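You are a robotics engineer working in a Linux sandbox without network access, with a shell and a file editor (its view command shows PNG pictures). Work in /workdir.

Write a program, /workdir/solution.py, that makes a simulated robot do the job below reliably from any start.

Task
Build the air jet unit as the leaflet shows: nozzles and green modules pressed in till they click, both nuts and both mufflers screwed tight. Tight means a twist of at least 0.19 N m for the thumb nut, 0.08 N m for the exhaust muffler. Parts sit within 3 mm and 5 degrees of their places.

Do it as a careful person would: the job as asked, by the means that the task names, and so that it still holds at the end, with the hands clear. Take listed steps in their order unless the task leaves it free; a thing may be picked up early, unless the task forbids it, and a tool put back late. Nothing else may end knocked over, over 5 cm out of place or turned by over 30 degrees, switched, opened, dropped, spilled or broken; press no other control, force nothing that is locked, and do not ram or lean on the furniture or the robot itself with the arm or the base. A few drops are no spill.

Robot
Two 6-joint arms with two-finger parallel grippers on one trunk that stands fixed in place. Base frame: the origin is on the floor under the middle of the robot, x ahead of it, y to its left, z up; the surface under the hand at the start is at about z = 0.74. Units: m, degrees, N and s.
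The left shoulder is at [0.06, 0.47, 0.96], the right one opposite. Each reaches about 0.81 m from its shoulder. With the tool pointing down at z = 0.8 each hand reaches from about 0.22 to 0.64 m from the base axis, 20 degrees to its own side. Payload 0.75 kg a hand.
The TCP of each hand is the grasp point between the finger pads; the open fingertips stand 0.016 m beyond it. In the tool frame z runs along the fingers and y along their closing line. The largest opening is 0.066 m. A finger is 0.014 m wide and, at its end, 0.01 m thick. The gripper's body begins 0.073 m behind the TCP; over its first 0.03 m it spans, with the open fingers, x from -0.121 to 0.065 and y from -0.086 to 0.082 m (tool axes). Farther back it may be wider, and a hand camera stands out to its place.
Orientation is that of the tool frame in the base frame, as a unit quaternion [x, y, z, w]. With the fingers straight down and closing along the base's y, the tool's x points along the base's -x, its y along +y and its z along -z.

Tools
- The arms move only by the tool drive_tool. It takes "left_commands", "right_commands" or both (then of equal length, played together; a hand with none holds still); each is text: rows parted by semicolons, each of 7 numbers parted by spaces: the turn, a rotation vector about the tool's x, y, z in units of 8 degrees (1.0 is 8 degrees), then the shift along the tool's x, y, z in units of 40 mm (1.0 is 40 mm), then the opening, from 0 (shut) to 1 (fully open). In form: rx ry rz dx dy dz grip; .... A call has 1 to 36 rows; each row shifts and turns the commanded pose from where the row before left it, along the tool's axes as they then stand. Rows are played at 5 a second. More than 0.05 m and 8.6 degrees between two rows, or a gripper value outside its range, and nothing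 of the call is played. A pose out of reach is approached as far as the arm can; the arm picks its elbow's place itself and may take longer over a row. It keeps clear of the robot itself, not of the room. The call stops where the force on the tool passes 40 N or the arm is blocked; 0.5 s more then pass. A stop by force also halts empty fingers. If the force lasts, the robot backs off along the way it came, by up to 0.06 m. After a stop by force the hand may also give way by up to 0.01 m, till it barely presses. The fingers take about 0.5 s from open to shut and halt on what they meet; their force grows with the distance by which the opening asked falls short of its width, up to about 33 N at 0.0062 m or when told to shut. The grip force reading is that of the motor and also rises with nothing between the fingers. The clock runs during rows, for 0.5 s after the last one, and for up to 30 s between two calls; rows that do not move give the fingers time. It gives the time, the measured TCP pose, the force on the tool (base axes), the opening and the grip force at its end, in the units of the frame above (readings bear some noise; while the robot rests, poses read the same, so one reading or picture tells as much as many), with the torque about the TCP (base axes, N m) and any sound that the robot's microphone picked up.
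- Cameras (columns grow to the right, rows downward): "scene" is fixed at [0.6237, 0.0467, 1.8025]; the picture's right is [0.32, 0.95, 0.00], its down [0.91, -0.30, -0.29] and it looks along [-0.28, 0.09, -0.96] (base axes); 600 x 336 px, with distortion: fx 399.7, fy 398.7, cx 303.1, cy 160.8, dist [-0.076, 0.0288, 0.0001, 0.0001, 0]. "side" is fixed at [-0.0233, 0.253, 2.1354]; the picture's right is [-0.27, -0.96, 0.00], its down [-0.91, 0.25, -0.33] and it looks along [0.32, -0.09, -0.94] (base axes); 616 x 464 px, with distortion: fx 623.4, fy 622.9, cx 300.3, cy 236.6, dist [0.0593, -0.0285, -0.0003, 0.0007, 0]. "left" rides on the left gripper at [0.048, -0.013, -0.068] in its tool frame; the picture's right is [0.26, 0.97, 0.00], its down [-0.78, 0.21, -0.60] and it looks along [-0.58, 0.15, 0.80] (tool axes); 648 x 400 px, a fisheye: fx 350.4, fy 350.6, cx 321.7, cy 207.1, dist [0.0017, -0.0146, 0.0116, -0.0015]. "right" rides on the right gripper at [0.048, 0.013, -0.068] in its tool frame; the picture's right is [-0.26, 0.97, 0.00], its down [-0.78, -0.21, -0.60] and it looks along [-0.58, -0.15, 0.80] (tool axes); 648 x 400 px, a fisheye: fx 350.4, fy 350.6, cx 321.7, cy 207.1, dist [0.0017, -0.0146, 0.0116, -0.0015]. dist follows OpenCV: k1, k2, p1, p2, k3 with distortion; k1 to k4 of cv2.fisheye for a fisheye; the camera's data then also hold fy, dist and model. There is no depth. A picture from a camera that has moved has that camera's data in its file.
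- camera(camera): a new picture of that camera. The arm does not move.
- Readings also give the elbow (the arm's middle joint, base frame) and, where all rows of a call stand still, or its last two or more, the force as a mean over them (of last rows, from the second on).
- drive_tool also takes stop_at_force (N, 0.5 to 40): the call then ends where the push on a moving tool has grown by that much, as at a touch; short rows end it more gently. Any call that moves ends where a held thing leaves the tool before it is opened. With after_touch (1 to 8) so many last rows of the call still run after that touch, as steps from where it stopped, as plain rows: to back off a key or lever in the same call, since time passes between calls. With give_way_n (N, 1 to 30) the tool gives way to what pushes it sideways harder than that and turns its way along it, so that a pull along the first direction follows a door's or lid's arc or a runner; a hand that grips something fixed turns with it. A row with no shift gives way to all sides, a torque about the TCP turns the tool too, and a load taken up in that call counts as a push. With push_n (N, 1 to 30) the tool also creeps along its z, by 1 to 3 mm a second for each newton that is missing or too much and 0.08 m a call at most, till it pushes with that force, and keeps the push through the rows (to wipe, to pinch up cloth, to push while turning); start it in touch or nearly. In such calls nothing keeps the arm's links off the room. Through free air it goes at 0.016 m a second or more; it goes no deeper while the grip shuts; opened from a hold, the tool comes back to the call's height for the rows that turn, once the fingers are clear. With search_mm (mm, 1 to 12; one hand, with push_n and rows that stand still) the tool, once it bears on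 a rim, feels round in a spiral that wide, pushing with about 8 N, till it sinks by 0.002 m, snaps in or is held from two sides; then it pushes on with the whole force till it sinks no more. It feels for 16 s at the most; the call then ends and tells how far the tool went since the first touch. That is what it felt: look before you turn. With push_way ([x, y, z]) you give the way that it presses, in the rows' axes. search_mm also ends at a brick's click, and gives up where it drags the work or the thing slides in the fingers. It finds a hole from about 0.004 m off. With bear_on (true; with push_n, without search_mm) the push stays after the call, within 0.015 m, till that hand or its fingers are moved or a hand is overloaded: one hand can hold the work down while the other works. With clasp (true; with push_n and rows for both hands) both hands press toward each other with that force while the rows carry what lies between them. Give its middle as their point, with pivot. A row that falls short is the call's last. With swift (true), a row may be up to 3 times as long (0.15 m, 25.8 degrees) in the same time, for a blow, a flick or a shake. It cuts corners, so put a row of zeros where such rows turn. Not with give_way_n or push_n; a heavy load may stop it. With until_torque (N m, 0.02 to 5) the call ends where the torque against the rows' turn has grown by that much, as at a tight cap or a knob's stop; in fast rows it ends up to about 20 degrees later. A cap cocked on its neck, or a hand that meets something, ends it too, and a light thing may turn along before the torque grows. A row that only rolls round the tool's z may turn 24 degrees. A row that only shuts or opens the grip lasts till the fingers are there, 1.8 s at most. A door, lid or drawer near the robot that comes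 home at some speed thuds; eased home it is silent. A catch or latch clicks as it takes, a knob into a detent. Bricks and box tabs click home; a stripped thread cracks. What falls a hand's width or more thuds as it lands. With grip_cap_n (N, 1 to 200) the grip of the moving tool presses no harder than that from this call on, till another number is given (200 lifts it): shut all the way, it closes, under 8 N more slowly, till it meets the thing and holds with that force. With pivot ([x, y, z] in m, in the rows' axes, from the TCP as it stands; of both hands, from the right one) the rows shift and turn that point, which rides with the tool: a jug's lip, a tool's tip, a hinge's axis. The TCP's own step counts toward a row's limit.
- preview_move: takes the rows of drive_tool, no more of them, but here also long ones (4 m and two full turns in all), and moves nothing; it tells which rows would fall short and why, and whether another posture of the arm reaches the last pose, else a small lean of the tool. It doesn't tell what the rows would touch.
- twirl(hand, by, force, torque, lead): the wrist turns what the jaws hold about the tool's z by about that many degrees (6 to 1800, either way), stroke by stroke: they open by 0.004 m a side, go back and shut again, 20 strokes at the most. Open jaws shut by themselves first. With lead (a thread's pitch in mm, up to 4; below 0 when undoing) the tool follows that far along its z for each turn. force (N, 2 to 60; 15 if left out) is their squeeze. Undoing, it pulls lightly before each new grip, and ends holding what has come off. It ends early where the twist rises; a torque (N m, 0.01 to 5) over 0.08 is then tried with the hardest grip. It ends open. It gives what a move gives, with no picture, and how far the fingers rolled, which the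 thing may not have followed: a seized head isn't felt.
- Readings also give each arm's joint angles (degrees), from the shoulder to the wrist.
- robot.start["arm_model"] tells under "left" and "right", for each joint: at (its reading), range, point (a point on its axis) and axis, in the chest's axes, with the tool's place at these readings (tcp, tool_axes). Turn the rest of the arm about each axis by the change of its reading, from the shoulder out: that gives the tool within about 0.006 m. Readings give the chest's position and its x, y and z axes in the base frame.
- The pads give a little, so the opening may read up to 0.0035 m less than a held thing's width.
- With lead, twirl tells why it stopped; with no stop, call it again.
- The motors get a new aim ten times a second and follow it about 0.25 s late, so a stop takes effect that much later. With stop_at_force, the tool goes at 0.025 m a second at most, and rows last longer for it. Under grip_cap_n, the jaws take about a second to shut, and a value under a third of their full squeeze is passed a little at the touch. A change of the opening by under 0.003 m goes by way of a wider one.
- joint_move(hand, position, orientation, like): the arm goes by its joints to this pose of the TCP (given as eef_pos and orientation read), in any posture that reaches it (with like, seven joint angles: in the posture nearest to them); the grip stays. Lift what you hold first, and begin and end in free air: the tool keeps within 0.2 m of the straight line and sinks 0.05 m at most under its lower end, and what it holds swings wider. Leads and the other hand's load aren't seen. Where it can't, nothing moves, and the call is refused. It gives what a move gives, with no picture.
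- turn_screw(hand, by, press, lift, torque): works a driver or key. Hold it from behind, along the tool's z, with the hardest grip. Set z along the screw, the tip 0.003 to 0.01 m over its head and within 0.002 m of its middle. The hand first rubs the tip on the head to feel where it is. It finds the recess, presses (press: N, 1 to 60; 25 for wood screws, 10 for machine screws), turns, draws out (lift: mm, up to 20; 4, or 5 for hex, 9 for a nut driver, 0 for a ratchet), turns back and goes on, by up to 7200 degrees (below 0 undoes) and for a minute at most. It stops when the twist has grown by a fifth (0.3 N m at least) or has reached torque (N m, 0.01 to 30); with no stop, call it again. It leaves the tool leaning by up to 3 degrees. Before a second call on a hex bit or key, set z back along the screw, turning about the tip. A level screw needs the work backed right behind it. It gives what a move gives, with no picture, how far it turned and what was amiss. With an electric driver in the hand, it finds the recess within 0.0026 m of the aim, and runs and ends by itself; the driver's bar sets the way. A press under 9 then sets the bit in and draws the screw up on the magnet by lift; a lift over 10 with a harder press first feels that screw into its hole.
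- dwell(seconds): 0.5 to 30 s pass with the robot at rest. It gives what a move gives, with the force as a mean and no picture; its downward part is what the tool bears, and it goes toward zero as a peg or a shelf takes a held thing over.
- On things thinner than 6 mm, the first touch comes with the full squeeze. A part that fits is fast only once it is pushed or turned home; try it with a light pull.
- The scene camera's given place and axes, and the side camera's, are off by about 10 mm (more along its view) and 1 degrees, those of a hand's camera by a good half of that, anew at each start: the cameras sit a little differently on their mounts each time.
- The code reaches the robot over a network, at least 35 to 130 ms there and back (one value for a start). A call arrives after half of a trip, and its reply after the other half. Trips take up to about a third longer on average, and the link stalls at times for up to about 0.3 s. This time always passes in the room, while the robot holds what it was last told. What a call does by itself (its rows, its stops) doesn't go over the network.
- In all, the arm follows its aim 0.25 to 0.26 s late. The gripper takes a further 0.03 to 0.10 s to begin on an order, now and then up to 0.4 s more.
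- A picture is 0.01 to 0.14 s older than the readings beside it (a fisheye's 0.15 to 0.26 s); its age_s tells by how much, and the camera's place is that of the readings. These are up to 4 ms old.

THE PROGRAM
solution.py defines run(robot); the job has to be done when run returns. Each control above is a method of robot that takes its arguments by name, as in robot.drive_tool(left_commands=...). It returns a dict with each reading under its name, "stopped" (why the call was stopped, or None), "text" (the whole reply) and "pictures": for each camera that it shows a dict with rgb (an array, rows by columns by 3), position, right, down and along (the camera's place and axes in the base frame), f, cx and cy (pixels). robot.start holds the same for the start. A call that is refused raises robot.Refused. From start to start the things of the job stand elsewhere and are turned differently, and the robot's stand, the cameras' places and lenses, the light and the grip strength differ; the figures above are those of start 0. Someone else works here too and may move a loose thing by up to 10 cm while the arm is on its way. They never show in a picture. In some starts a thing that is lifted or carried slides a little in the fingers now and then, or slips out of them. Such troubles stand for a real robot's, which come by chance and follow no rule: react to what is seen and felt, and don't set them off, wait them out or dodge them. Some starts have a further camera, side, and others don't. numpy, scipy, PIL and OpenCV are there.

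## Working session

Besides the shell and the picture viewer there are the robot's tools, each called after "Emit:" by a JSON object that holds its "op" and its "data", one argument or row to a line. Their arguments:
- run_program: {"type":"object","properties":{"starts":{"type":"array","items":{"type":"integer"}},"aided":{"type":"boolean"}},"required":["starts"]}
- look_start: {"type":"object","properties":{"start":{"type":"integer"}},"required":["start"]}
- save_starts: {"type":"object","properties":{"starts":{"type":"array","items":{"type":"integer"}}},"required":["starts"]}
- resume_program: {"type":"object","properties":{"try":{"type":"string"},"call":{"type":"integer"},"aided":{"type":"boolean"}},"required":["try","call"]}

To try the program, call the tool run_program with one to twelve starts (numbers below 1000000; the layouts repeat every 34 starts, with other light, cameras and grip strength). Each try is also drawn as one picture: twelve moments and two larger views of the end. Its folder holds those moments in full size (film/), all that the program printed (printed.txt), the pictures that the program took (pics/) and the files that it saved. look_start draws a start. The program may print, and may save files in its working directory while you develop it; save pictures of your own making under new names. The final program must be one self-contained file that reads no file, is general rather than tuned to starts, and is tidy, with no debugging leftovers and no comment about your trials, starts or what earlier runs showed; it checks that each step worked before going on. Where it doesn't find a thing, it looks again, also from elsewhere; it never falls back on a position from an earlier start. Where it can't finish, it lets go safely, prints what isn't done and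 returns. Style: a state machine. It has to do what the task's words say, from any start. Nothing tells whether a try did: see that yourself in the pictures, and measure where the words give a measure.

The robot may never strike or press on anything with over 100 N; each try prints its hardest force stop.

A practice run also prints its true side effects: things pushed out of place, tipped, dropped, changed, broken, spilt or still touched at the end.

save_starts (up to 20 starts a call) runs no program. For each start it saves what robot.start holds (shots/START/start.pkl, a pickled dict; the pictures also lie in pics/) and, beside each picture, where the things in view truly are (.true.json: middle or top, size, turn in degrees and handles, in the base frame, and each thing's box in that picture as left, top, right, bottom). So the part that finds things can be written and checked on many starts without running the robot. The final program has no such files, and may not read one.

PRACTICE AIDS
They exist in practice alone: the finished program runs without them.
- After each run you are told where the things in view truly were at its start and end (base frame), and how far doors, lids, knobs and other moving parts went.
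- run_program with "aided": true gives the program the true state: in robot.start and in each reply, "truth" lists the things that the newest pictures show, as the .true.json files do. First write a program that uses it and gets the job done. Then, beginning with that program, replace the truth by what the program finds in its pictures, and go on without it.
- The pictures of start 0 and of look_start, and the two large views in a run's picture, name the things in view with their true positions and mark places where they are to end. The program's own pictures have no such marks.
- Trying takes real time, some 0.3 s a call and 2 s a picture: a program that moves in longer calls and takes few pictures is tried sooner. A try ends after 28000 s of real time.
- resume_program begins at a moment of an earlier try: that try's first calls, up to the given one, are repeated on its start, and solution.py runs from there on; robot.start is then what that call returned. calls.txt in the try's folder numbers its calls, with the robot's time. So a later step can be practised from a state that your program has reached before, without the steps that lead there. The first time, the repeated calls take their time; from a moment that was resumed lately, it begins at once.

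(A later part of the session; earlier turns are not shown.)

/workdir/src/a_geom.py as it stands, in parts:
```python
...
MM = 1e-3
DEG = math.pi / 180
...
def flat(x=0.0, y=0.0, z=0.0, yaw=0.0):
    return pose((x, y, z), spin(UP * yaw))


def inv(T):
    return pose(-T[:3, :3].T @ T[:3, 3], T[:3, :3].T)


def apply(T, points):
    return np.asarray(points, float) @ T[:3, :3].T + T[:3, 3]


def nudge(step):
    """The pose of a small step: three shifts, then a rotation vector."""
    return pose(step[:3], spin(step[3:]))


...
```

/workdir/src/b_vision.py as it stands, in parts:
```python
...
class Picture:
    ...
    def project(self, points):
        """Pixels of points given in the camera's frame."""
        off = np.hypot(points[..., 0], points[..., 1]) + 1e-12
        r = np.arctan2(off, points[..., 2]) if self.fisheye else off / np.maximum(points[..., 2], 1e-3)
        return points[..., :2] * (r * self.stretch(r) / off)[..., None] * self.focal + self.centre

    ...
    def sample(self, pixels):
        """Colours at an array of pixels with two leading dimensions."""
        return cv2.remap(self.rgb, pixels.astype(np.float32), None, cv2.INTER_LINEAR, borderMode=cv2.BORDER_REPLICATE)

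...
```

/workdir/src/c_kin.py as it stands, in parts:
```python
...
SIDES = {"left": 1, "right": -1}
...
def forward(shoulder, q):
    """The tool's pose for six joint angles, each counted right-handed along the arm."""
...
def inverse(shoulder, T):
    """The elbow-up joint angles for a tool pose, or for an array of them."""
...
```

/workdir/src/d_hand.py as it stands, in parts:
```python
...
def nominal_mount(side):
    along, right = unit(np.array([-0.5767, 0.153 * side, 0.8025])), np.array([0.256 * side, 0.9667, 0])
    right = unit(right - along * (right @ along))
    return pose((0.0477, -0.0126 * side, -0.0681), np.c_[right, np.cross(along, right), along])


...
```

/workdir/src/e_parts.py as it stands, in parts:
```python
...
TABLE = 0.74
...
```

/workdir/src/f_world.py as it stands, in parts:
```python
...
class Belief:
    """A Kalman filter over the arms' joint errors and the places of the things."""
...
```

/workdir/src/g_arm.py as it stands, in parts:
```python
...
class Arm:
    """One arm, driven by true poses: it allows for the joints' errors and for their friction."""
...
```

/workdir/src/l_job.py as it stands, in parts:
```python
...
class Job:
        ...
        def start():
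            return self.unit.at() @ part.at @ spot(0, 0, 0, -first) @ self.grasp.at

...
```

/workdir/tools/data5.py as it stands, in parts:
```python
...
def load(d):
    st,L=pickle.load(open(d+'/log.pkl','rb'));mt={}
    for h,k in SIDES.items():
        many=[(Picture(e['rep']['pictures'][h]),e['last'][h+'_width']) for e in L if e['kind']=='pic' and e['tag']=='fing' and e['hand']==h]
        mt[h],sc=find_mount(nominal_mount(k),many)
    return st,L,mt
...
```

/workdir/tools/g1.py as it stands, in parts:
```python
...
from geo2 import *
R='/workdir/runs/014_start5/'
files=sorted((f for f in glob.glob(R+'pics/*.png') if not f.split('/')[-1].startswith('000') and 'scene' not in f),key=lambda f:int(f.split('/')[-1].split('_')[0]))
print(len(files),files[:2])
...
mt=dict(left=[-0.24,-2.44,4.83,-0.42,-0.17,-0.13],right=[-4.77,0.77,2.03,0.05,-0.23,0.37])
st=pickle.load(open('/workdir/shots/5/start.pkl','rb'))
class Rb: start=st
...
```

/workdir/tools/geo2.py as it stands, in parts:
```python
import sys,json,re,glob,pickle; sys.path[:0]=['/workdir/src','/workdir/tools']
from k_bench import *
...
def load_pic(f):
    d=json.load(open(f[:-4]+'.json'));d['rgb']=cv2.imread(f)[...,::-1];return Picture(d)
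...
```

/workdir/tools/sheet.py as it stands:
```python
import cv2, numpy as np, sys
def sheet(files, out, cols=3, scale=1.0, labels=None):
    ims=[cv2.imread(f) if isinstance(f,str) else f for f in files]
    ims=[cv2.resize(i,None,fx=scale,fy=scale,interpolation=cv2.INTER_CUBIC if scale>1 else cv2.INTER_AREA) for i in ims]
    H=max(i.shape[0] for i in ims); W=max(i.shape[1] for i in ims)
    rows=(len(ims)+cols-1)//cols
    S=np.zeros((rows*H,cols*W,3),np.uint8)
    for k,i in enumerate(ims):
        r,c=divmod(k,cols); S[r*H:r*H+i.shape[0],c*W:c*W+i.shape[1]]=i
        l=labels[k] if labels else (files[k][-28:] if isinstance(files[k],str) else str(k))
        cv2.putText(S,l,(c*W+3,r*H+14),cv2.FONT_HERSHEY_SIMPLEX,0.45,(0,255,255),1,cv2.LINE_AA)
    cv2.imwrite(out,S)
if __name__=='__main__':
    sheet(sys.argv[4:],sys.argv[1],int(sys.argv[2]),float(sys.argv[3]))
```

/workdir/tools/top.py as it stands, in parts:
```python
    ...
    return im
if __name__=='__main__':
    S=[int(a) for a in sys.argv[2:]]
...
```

```bash
cd /workdir && grep -n "STOP\|heard" runs/014_start5/log.txt | cut -c1-330 | head -40; grep -h "STOP\|sank\|held from" runs/01[0-3]*/printed.txt runs/009*/printed.txt | cut -c1-300 | sed 's/[0-9.-]\+/N/g' | sort | uniq -c | sort -rn | head -20
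```

```text
264:      [104] ['heard: snap']
265:   STOP left [-1.5 -0.6  4.2] the left tool went since the first touch: [-0.0016, 0.0011, -0.0114] | heard: snap | stopped in row 3 (left hand): it sank and bears again, or is held from two sides; the commanded pose is now the measured one
305:      [148] ['heard: snap']
306:   STOP left [-0.9  0.3  3.2] the left tool went since the first touch: [-0.0028, 0.0015, -0.0104] | heard: snap | stopped in row 3 (left hand): it sank and bears again, or is held from two sides; the commanded pose is now the measured one
383:      [198] ['heard: snap']
384:   STOP left [-1.8  0.   0. ] the left tool went since the first touch: [-0.0001, 0.0001, -0.0059] | heard: snap | stopped in row 3 (left hand): it sank and bears again, or is held from two sides; the commanded pose is now the measured one
435:      [234] ['heard: snap']
436:   STOP left [ 0.3 -0.3  2.1] the left tool went since the first touch: [0.0007, -0.0011, -0.0073] | heard: snap | stopped in row 3 (left hand): it sank and bears again, or is held from two sides; the commanded pose is now the measured one
645:   STOP left [-2.1  0.8  1.9] the left tool went since the first touch: [-0.0006, 0.0025, -0.0064] | stopped in row 3 (left hand): it sank and bears again, or is held from two sides; the commanded pose is now the measured one
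728:   STOP left [ 1.3 -1.3  1.8] the left tool went since the first touch: [-0.0021, 0.0028, -0.0065] | stopped in row 3 (left hand): it sank and bears again, or is held from two sides; the commanded pose is now the measured one
1025:   STOP left [0.1 0.5 3.2] the left tool went since the first touch: [-0.0024, 0.0004, -0.0068] | stopped in row 3 (left hand): it sank and bears again, or is held from two sides; the commanded pose is now the measured one
1335:   STOP left [ 1.1 -0.6  0. ] stopped in row 4 (left hand): the torque grew by the amount asked; the commanded pose is now the measured one
1416:   STOP left [-0.1 -1.   0.5] stopped in row 4 (left hand): the torque grew by the amount asked; the commanded pose is now the measured one
1477:   STOP left [ 1.1 -0.5  0.6] stopped in row 6 (left hand): the torque grew by the amount asked; the commanded pose is now the measured one
1520:      [965] ['heard: snap']
1521:   STOP left [-1.   0.4  3.8] the left tool went since the first touch: [-0.0004, 0.0001, -0.0064] | heard: snap | stopped in row 3 (left hand): it sank and bears again, or is held from two sides; the commanded pose is now the measured one
1561:      [1009] ['heard: snap']
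1562:   STOP left [-0.6  1.1  1.8] the left tool went since the first touch: [-0.0009, 0.0002, -0.0069] | heard: snap | stopped in row 3 (left hand): it sank and bears again, or is held from two sides; the commanded pose is now the measured one
1613:      [1052] ['heard: snap']
1614:   STOP left [-0.2  0.5  1.3] the left tool went since the first touch: [-0.0006, 0.0, -0.0069] | heard: snap | stopped in row 3 (left hand): it sank and bears again, or is held from two sides; the commanded pose is now the measured one
1670:   STOP left [-9.8 -0.9 10.3] the left tool went since the first touch: [0.0001, 0.0008, -0.0041]
1675:      [1104] ['heard: snap']
1676:   STOP left [-0.8  0.3 -1.3] the left tool went since the first touch: [-0.0005, 0.0001, -0.0025] | heard: snap | stopped in row 3 (left hand): it sank and bears again, or is held from two sides; the commanded pose is now the measured one
1780:      [1187] ['heard: thud']
2001:   STOP left [ 1.  -0.9  1.3] left hand out of reach, approached as far as the arm can: row 14 (row 14: the arm would meet the robot's body; short by 0.004 m and 2.0 degrees)
2209:   STOP left [ 0.  -0.7  0.7] left hand out of reach, approached as far as the arm can: row 15 (row 15: the arm would meet the robot's body; short by 0.009 m and 5.0 degrees)
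2419:   STOP left [ 1.3 -2.   1.3] left hand out of reach, approached as far as the arm can: row 15 (row 15: the arm would meet the robot's body; short by 0.01 m and 5.0 degrees)
2626:   STOP left [ 1.9 -1.9  1.5] left hand out of reach, approached as far as the arm can: row 14 (row 14: the arm would meet the robot's body; short by 0.006 m and 3.0 degrees)
2838:   STOP left [ 1.2 -1.8  1.6] left hand out of reach, approached as far as the arm can: row 14 (row 14: the arm would meet the robot's body; short by 0.005 m and 3.0 degrees)
3051:   STOP left [ 0.3 -1.3  1.4] left hand out of reach, approached as far as the arm can: row 14 (row 14: the arm would meet the robot's body; short by 0.007 m and 4.0 degrees)
3261:   STOP left [ 1.  -1.1  1.1] left hand out of reach, approached as far as the arm can: row 15 (row 15: the arm would meet the robot's body; short by 0.01 m and 5.0 degrees)
3471:   STOP left [ 0.4 -1.6  2.1] left hand out of reach, approached as far as the arm can: row 15 (row 15: the arm would meet the robot's body; short by 0.01 m and 5.0 degrees)
      4 left STOP the left tool went since the first touch: [N, N, N] | stopped in row N (left hand): it sank and bears again, or is held from two sides; the commanded pose is now the measured one
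      4 left STOP stopped in row N (left hand): the force on the tool changed by as much as was asked; the commanded pose now lies on the row's line, as far along as the tool got
      3 left STOP the left tool went since the first touch: [N, N, N]
      3 left STOP stopped in row N (left hand): the torque grew by the amount asked; the commanded pose is now the measured one
      2 left STOP the left tool went since the first touch: [N, N, N] | heard: snap | stopped in row N (left hand): it sank and bears again, or is held from two sides; the commanded pose is now the measured one
```

```bash
cd /workdir && sed -n '/^STATE choose.*fit nut/,$p' runs/014_start5/l2.txt | grep -v "pic \|sighted" | cut -c1-130 | sed -n '1,60p;150,235p'
```

```text
STATE choose call 584 t 943.6 fit nut
   pick 0.1 left tilt 0.0 across 26 [556.1  382.42 761.  ]
STATE approach call 584 t 943.6 fit nut
   obs nut 0.91 92 [ 0.04  0.06 -1.07] [0.02 0.12 3.74]
STATE grip call 586 t 947.8 fit nut
   settled 2 [-0.49 -0.21  0.75] [-0.21  0.1  -0.01]
   shut 24.9 22.1 [ 2.1 -0.7 -0.2]
STATE lift call 591 t 953.7 fit nut
   load nut 0.74 59 [-0.42 -0.07 -0.08] [ 0.01  0.29 -0.02] 
STATE carry call 593 t 955.9 fit nut
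   drop 0.1 [386.66 287.84 795.  ] True
STATE align call 593 t 955.9 fit nut
   obs manifold 0.53 210 [-0.34  0.22  0.41] [ 0.03 -0.04 -0.01]
   obs manifold 0.54 216 [-0.31  0.46  0.75] [ 0.02 -0.15  0.06]
SETBACK call 595 align the manifold is not where it was
STATE recover call 595 t 959.6 fit nut
STATE search call 596 t 961.6 fit nut
   obs manifold 0.82 567 [ 0.1  -0.07 -0.1 ] [ 0.04  0.06 -0.01]
   obs manifold 0.33 175 [-2.01 -1.78 -0.55] [0.04 0.08 0.55]
   obs manifold 0.82 567 [ 0.1  -0.07 -0.1 ] [ 0.04  0.06 -0.01]
found manifold [369.81 182.48] -89.53
STATE carry call 598 t 964.5 fit nut
   drop 0.1 [386.95 287.62 795.  ] True
STATE align call 598 t 964.5 fit nut
   obs manifold 0.63 273 [-0.96  0.9   0.77] [0.02 0.02 0.22]
   load nut 0.83 57 [-0.05 -0.05  0.06] [-0.08  0.1  -0.  ] 
   settled 2 [-0.15  0.07 -0.47] [-0.32  0.04 -0.09]
   obs manifold 0.51 193 [ 0.32 -0.06  0.62] [-0.01 -0.07 -0.06]
   obs manifold 0.5 192 [ 0.31 -0.05  0.64] [-0.02 -0.08 -0.07]
SETBACK call 605 align the manifold is not where it was
STATE recover call 605 t 973.4 fit nut
STATE search call 606 t 975.4 fit nut
   obs manifold 0.82 561 [ 0.48 -0.57  0.05] [ 0.04 -0.   -0.12]
   obs manifold 0.34 184 [-2.02 -1.58 -0.77] [0.06 0.11 0.59]
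   obs manifold 0.41 319 [-3.19 -0.63 -0.29] [0.   0.06 0.78]
   obs manifold 0.82 561 [ 0.48 -0.57  0.05] [ 0.04 -0.   -0.12]
found manifold [369.52 182.53] -89.47
STATE carry call 608 t 978.3 fit nut
   drop 0.1 [386.54 287.7  795.  ] True
STATE align call 608 t 978.3 fit nut
   obs manifold 0.59 240 [-0.36  0.64  0.64] [ 0.03 -0.09  0.03]
   load nut 0.8 56 [-0.03 -0.03  0.03] [-0.07  0.02  0.01] 
   settled 1 [-0.16  0.1   0.82] [-0.02  0.16  0.02]
   obs manifold 0.5 189 [ 0.19 -0.08  0.49] [-0.04 -0.05  0.04]
   obs manifold 0.5 186 [0.2  0.02 0.6 ] [-0.03 -0.07  0.08]
SETBACK call 614 align the manifold is not where it was
STATE recover call 614 t 987.2 fit nut
STATE search call 615 t 989.6 fit nut
   obs manifold 0.82 573 [ 0.36 -0.35 -0.02] [ 0.06  0.   -0.05]
   obs manifold 0.35 189 [-2.25  2.08 -0.35] [0.02 0.05 0.66]
   obs manifold 0.42 330 [-3.36 -0.53 -0.4 ] [0.02 0.08 0.82]
   obs manifold 0.82 573 [ 0.36 -0.35 -0.02] [ 0.06  0.   -0.05]
found manifold [369.41 182.58] -89.44
STATE carry call 617 t 992.4 fit nut
   drop 0.1 [386.39 287.75 795.  ] True
STATE align call 617 t 992.4 fit nut
   obs manifold 0.56 226 [-0.29  0.46  0.69] [ 0.01 -0.06  0.04]
   load nut 0.84 59 [-0.06 -0.    0.04] [-0.06 -0.06  0.01] 
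   settled 0 [ 0.24  0.02 -0.88] [ 0.15  0.08 -0.09]
   obs manifold 0.51 199 [ 0.02 -0.13 -0.02] [ 0.01 -0.04 -0.04]
   obs manifold 0.77 513 [-0.48 -0.65  0.17] [-0.18 -0.04 -0.03]
   obs manifold 0.67 411 [-0.15 -0.2  -0.35] [-0.16 -0.05 -0.1 ]
   settled 4 [-0.37  0.19  0.24] [0.27 0.04 0.02]
   shut 24.8 21.7 [-1.8 -0.1  0. ]
     turn 10 10 True twist 0.07 [1.2 0.8 0.7]
     turn 320 330 True twist 0.03 [-1.1  0.3 -0.1]
   stroke 330 0.07 turns 0.92 height 5.48
   settled 1 [0.51 0.21 0.15] [ 0.08 -0.24 -0.1 ]
   shut 24.7 22.0 [-0.9 -0.6  0.1]
     turn 10 10 True twist 0.09 [-0.2 -0.8  3.1]
     turn 320 330 True twist 0.08 [-0.5 -0.1  0.4]
   stroke 330 0.09 turns 1.83 height 4.57
   settled 3 [-0.54  0.29 -0.48] [-0.01  0.17  0.16]
   shut 24.9 22.2 [-1.1  0.5  0.6]
     turn 10 10 True twist 0.04 [-0.6 -0.4  0.4]
     turn 320 330 True twist 0.03 [0.1 0.3 0.2]
   stroke 330 0.04 turns 2.75 height 3.65
   settled 0 [-0.63  0.4  -1.2 ] [0.05 0.03 1.03]
   shut 24.6 21.9 [-2.5 -0.2 -0.5]
     turn 10 10 True twist 0.08 [ 0.2 -1.9  0. ]
     turn 320 330 True twist 0.08 [ 1.5 -1.  -0.3]
   stroke 330 0.08 turns 3.67 height 2.73
   settled 1 [-0.22 -0.02 -0.61] [ 0.   -0.08  0.52]
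   shut 24.5 22.2 [ 1.1 -0.6  7.1]
     turn 10 10 True twist 0.06 [-1.9  1.2  6.5]
     turn 320 330 True twist 0.03 [ 1.7 -2.2 -0.5]
   stroke 330 0.06 turns 4.58 height 1.82
   settled 1 [-0.32 -0.33  0.84] [ 0.17  0.34 -0.11]
   shut 24.3 22.1 [-1.4 -0.7  0. ]
     turn 10 10 True twist 0.02 [-0.8 -1.7 -0.6]
     turn 320 330 True twist 0.06 [ 0.6 -1.1 -1.1]
   stroke 330 0.06 turns 5.5 height 0.9
   obs manifold 0.69 650 [ 0.2   0.   -0.06] [-0.1  -0.13 -0.13]
   part nut 0.87 95 [-0.32 -0.25 -1.14] [0.44 0.79 0.52]
STATE choose call 756 t 1187.0 tighten nut
STATE screw call 756 t 1187.0 tighten nut
   strokes left 0.0 160 485
   obs manifold 0.75 470 [ 0.2  -0.43 -0.39] [-0.06 -0.07 -0.02]
   obs manifold 0.7 381 [-0.04 -0.46 -0.58] [ 0.01 -0.   -0.04]
   settled 0 [ 0.28  0.39 -0.9 ] [-0.11 -0.16 -0.12]
   shut 24.4 22.1 [ 0.9 -2.1  8.3]
     turn 10 10 True twist 0.06 [-3.2  0.7  4. ]
     turn 315 325 True twist 0.04 [ 0.7 -1.5  2.7]
   stroke 325 0.06 turns 0.9 height 5.5
   unsettled [-0.36  0.89  0.3 ] [ 0.15  0.08 -0.04]
   shut 24.8 22.4 [-1.7  0.5  1.7]
     turn 10 10 True twist 0.01 [-0.9  0.9  0.8]
     turn 315 325 True twist 0.05 [ 0.7 -0.7  0. ]
   stroke 325 0.05 turns 1.81 height 4.59
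   settled 0 [ 0.16 -0.52  0.71] [ 0.12 -0.16  0.78]
   shut 24.8 21.9 [ 0.4 -1.1  1.5]
     turn 10 10 True twist 0.09 [ 1.8 -1.4  3.6]
     turn 315 325 True twist 0.09 [-1.3  1.2  0.1]
   stroke 325 0.09 turns 2.71 height 3.69
   settled 3 [-0.03 -0.46 -0.66] [-0.17  0.02  0.12]
   shut 25.1 21.6 [-2.1  1.3  1.9]
     turn 10 10 True twist 0.05 [-0.2 -0.3  2.8]
     turn 315 325 True twist 0.04 [-0.1  0.5  0.9]
   stroke 325 0.05 turns 3.61 height 2.79
   settled 0 [ 0.15  0.29 -0.41] [ 0.18 -0.06  0.93]
   shut 25.0 22.0 [ 1.5 -0.9  1.3]
     turn 10 10 True twist 0.07 [-2.2  1.3  0.8]
     turn 315 325 True twist 0.07 [-0.6 -0.7  0. ]
   stroke 325 0.07 turns 4.51 height 1.89
   settled 2 [ 0.25  0.29 -0.61] [ 0.18 -0.08 -0.05]
   shut 24.7 21.2 [-0.7  1.4  1.7]
     turn 10 10 True twist 0.05 [-1.4  1.9  1.8]
     turn 315 325 True twist 0.02 [-1.6  2.3 -0.2]
   stroke 325 0.05 turns 5.42 height 0.98
   settled 0 [ 0.76 -0.2  -0.21] [ 0.21 -0.22  0.35]
   shut 24.8 21.4 [-2.7  3.9  0. ]
     turn 10 10 True twist 0.09 [-2.6  3.1  0.8]
   STOP left [ 1.1 -0.6  0. ] stopped in row 4 (left hand): the torque grew by the amount asked; the commanded pose is now the mea
     turn 315 79.75 False twist -0.1 [ 1.1 -0.6  0. ]
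     turn 4 83.75 True twist 0.28 [ 0.4 -0.8  2. ]
     turn 4 87.75 True twist 0.22 [-0.7 -1.7  1.8]
     turn 4 91.75 True twist 0.19 [-0.6 -1.3  0.6]
     turn 4 95.75 True twist 0.15 [ 0.3 -1.6  0.7]
     turn 4 99.75 True twist 0.13 [ 1.1 -0.3  0.9]
     turn 4 103.75 True twist 0.2 [-0.9  0.8  0.1]
     turn 4 107.75 True twist 0.29 [-0.9  0.7  0.5]
     turn 4 111.75 True twist 0.35 [-1.5  0.7 -0.5]
     turn 4 115.75 True twist 0.26 [-2.1  1.8  0.6]
     turn 4 119.75 True twist 0.22 [-1.7  2.2  0.1]
     turn 4 123.75 True twist 0.18 [-2.   1.1 -0.5]
     turn 4 127.75 True twist 0.14 [-1.5  0.9  0.3]
```

```bash
cd /workdir && sed -n '/^STATE choose.*fit muffler/,$p' runs/014_start5/l2.txt | grep -v "sighted" | cut -c1-130 | sed -n '1,100p'
```

```text
STATE choose call 1107 t 1666.0 fit muffler
   pick 1.01 right tilt 0.0 across 17 [450.47 -46.22 780.  ]
STATE approach call 1107 t 1666.0 fit muffler
   pic 221 call 1110 right
   obs tray 1.0 58 [-0.24 -0.24 -0.17] [-0.03  0.03  0.01]
   part muffler 1.0 39 [-0.01  0.01  0.  ] [ 0.   -0.    0.02]
STATE grip call 1110 t 1676.2 fit muffler
   settled 0 [-0.05  0.44 -0.24] [ 0.08 -0.2   0.03]
   shut 16.1 21.6 [-0.2 -2.4  4.5]
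STATE lift call 1113 t 1680.9 fit muffler
   pic 222 call 1115 right
   load muffler 1.0 40 [-0.06 -0.05 -0.1 ] [ 0.13 -0.18  0.  ] 
STATE carry call 1115 t 1683.2 fit muffler
   drop 1.01 [300.   0. 740.] False
STATE set_down call 1115 t 1683.2 fit muffler
   pic 223 call 1117 right
   load muffler 1.0 39 [ 0.06 -0.04 -0.01] [ 0.03 -0.02  0.01] 
   settled 1 [0.01 0.16 0.6 ] [0.09 0.36 0.34]
   lower -1.1 0.23 [-4.2 -5.   2.6]
   lower -2 0.12 [-0.6  1.   3.5]
   pic 224 call 1124 right
   obs muffler 0.93 39 [-0.8   1.27  0.23] [ 0.05 -0.01  0.08]
STATE choose call 1124 t 1696.1 fit muffler
   pick 0.01 left tilt 0.0 across 17 [298.92   2.86 773.  ]
STATE approach call 1124 t 1696.1 fit muffler
   pic 225 call 1127 left
   obs muffler 1.0 39 [-0.54 -0.91  0.25] [-0.06 -0.01 -0.04]
STATE grip call 1127 t 1704.9 fit muffler
   settled 1 [ 0.8   0.42 -0.18] [-0.03 -0.03 -0.12]
   shut 15.6 22.1 [ 0.3 -1.5 -0.1]
STATE lift call 1130 t 1709.2 fit muffler
   pic 226 call 1132 left
   load muffler 1.0 36 [0.38 0.04 0.  ] [-0.09  0.48 -0.05] 
STATE carry call 1132 t 1711.4 fit muffler
   drop 0.0 [322.72 297.09 762.3 ] True
STATE align call 1132 t 1711.4 fit muffler
   pic 227 call 1134 left
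   obs manifold 0.68 237 [-0.07  0.79 -0.12] [-0.05 -0.02  0.  ]
   load muffler 0.93 27 [-0.01 -0.02 -0.14] [ 0.01  0.25 -0.04] 
   unsettled [ 0.85  0.23 -0.62] [-0.08 -0.48 -0.14]
   pic 228 call 1147 left
   obs manifold 0.65 208 [0.04 0.19 0.07] [-0.04 -0.03 -0.01]
   load muffler 0.91 30 [-0.02 -0.02 -0.09] [ 0.02  0.21 -0.02] 
   aligned [ 0.61  0.32 -0.42 -0.06 -0.8  -0.15]
STATE sink call 1147 t 1726.4 fit muffler
   lower 5.42 6.13 [0.3 0.6 5.3]
   lower 1.8 3.09 [-0.6  0.9  8.9]
   pic 229 call 1150 left
   obs manifold 0.63 158 [-0.23  0.16  0.04] [-0.03 -0.04  0.01]
   load muffler 0.78 28 [-0.04 -0.02 -0.13] [ 0.06  0.66 -0.02] 
   sunk [-0.28 -0.12  3.01 -0.1   0.91 -0.32]
STATE start_thread call 1150 t 1729.2 fit muffler
STATE release call 1151 t 1732.5 fit muffler
   pic 230 call 1154 left
   obs manifold 0.64 382 [ 1.78 -0.59  1.35] [-0.08 -0.2   0.13]
   part muffler 1.0 35 [-0.03 -0.15  0.22] [-0.13 -0.02  0.01]
STATE choose call 1154 t 1735.8 fit muffler
   pick 0.83 right tilt 6.0 across 17 [ 436.14 -137.81  780.64]
STATE approach call 1154 t 1735.8 fit muffler
   pic 231 call 1157 right
   obs tray 1.0 40 [-0.85 -0.01 -0.46] [-0.05  0.08  0.01]
   part muffler 1.0 40 [-0.04 -0.01 -0.  ] [ 0.01 -0.01  0.04]
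STATE grip call 1157 t 1745.7 fit muffler
   settled 3 [-0.21 -0.05  0.26] [ 0.37 -0.33  0.11]
   shut 16.0 21.7 [-1.4 -1.4  0.5]
STATE lift call 1162 t 1751.8 fit muffler
   pic 232 call 1164 right
   load muffler 1.0 43 [ 0.15 -0.06 -0.14] [ 0.14  0.18 -0.01] 
STATE carry call 1164 t 1754.0 fit muffler
   drop 0.82 [325.78  65.65 762.3 ] True
STATE align call 1164 t 1754.0 fit muffler
   pic 233 call 1166 right
   obs manifold 0.85 220 [0.08 0.16 0.15] [-0.03  0.05 -0.11]
   load muffler 0.98 53 [-0.17 -0.02  1.31] [ 0.13 -0.79 -0.04] 
   settled 0 [ 0.24 -0.17  0.13] [-0.14  0.24 -0.01]
   pic 234 call 1169 right
   obs manifold 0.71 160 [ 0.27 -0.03 -0.08] [-0.03  0.02 -0.03]
   load muffler 1.0 48 [-0.17 -0.05  0.13] [-0.01  0.35 -0.01] 
   aligned [ 1.4  -0.52  0.16  0.12  0.08 -0.05]
   settled 2 [-0.13  0.15 -1.01] [ 0.47 -0.02  0.21]
   pic 235 call 1173 right
   obs manifold 0.72 162 [-0.02  0.07  0.07] [-0.02  0.01 -0.02]
   load muffler 0.98 48 [-0.17 -0.04  0.16] [-0.05  0.3   0.01] 
   aligned [ 1.11 -0.17 -1.19  0.71 -0.23  0.21]
   settled 7 [-0.01  0.2   0.42] [-0.02 -0.11 -0.18]
   pic 236 call 1182 right
   obs manifold 0.71 163 [0.2  0.22 0.11] [-0.03  0.02 -0.04]
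   load muffler 1.0 51 [-0.17 -0.03  0.15] [-0.08  0.32  0.01] 
   aligned [ 0.49  0.21  0.44  0.22 -0.17 -0.13]
STATE sink call 1182 t 1770.3 fit muffler
   lower 4.56 4.75 [-3.2 -6.9  4. ]
   lower 1.8 4.2 [-0.5 -0.6  2. ]
   pic 237 call 1185 right
   obs manifold 0.65 160 [-0.14 -0.09 -0.12] [-0.02  0.01 -0.01]
   load muffler 0.98 47 [-0.16 -0.04  0.13] [0.   0.3  0.01] 
   sunk [ 2.47  0.3   3.99  0.07 -0.38 -0.15]
STATE start_thread call 1185 t 1773.0 fit muffler
STATE release call 1186 t 1776.8 fit muffler
      [1187] ['heard: thud']
   pic 238 call 1189 right
```

```bash
cd /workdir && python3 tools/sheet.py v/a.png 3 1 runs/014_start5/o{231,233,236,237,238,239}_p.jpg; sed -n '1183,1190p' runs/014_start5/calls.txt; tail -5 runs/014_start5/printed.txt | cut -c1-1500
```

```text
1183 1771.8 s drive_tool
1184 1773.0 s drive_tool
1185 1773.1 s camera
1186 1776.8 s drive_tool
1187 1778.0 s drive_tool
1188 1780.0 s drive_tool
1189 1780.1 s camera
1190 1786.0 s drive_tool
SETBACK call 1243 search the left hand was stopped on its way
SETBACK call 1251 search the left hand was stopped on its way
SETBACK call 1259 search the left hand was stopped on its way
Stopped, since the left hand was stopped on its way. Not done: fit muffler, tighten muffler, tighten muffler.
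END calls 1261 t 1956.6 pics 256 left 3
```

View /workdir/v/a.png

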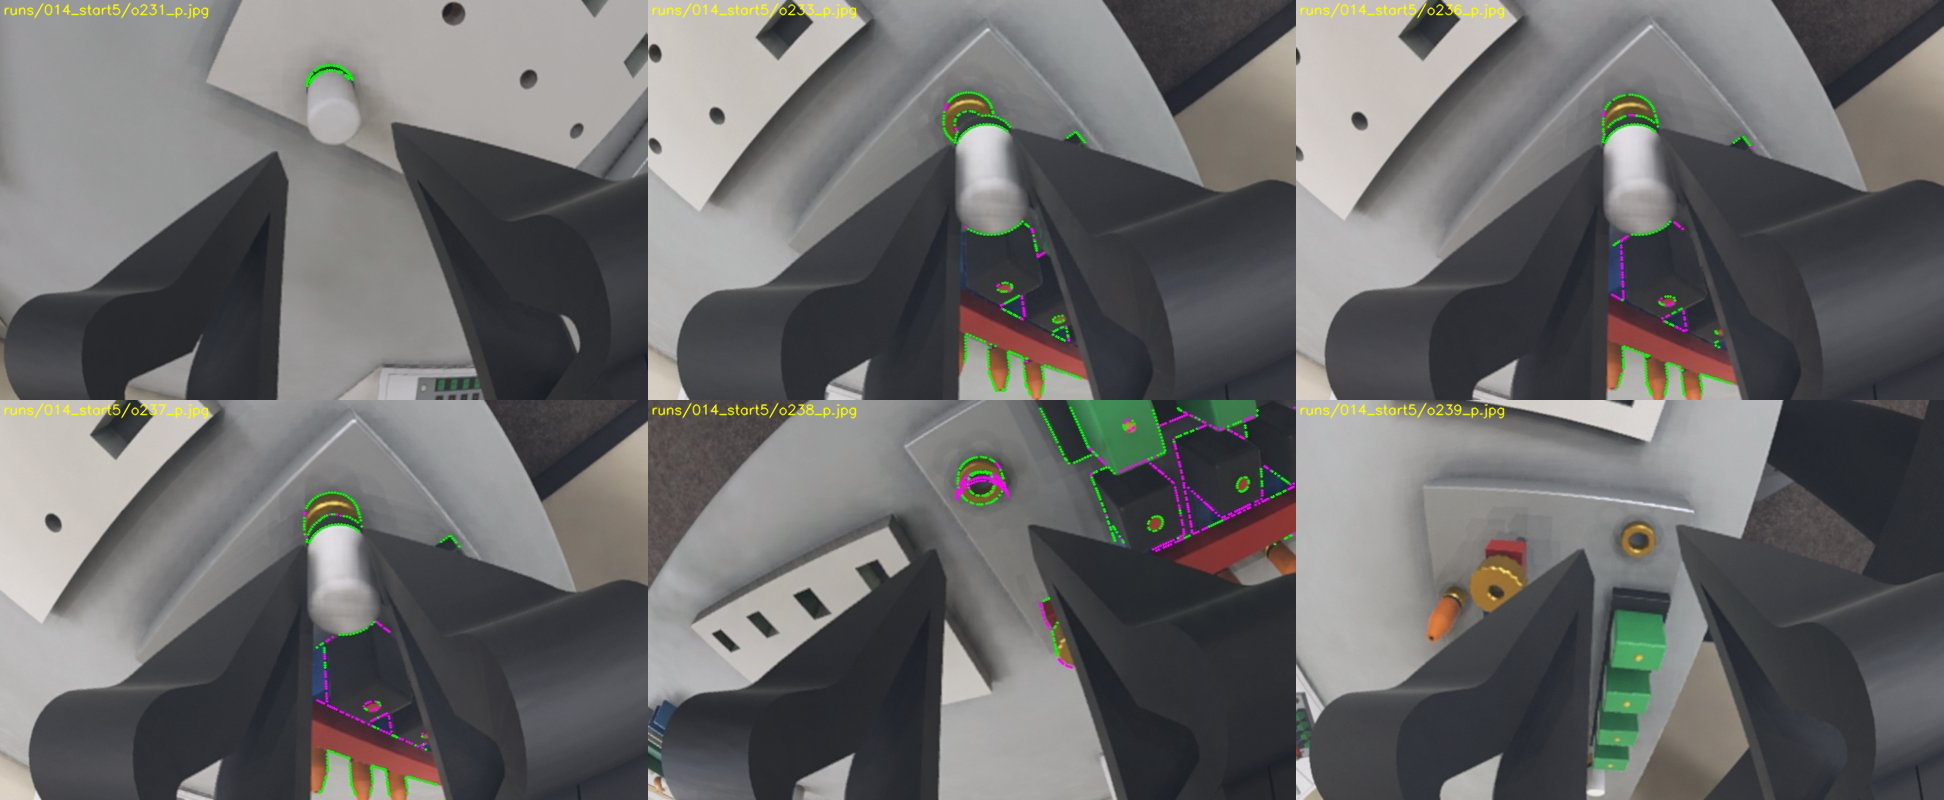

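```bash
cd /workdir && cat > tools/g2.py <<'EOF'
import sys; sys.path[:0]=['/workdir/tools']
from geo2 import *
R='/workdir/runs/014_start5/'
files=sorted((f for f in glob.glob(R+'pics/*.png') if not f.split('/')[-1].startswith('000') and 'scene' not in f),key=lambda f:int(f.split('/')[-1].split('_')[0]))
off=dict(left=np.array([0,-.46,.68,-1.11,-1.57,.74])*DEG,right=np.array([-.51,-.13,.16,1.07,-.14,4.88])*DEG)
mt=dict(left=[-0.24,-2.44,4.83,-0.42,-0.17,-0.13],right=[-4.77,0.77,2.03,0.05,-0.23,0.37])
st=pickle.load(open('/workdir/shots/5/start.pkl','rb'))
class Rb: start=st
arms={n:Arm(Rb,Belief(),n) for n in SIDES}
def cam(n):
    name='left' if 'left' in files[n-1] else 'right';a=arms[name];pic=load_pic(files[n-1])
    tool=forward(a.shoulder,inverse(a.shoulder,pic.given@inv(a.given_mount))+off[name]);mount=nominal_mount(a.side)@nudge(np.array(mt[name])*np.repeat([MM,DEG],3))
    return pic,tool,mount
if __name__=='__main__':
    L=open(R+'log.txt').read();print(re.findall('found tray.*',L))
    x,y,yaw=map(float,re.findall(r'found tray \[ *([-\d.]+) +([-\d.]+) *\] ([-\d.]+)',L)[-1]);T=flat(x*MM,y*MM,TABLE,yaw*DEG)
    ims=[]
    for n in (221,231,232,238):
        pic,tool,mount=cam(n)
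        g=np.stack(np.meshgrid(np.arange(-90,80,.4),np.arange(-100,100,.4),[14.]),-1)[:,:,0]*MM
        im=pic.sample(pic.project(apply(inv(tool@mount)@T,g)));im=np.ascontiguousarray(np.clip(im[...,::-1]*255,0,255).astype(np.uint8))
        P=lambda x,y:(int((x+90)/.4),int((y+100)/.4))
        for y in(-69,-23,23,69): cv2.circle(im,P(0,y),int(4.3/.4),(0,255,0));cv2.rectangle(im,P(-55-10.5,y-6.5),P(-55+10.5,y+6.5),(0,255,0))
        for y in(-46,46): cv2.circle(im,P(50,y),int(5.2/.4),(0,255,0))
        ims.append(im)
    cv2.imwrite('/workdir/v/a.png',np.hstack(ims))
EOF
python3 tools/g2.py
```

```text
['found tray [393.31 -75.67] -5.94']
```

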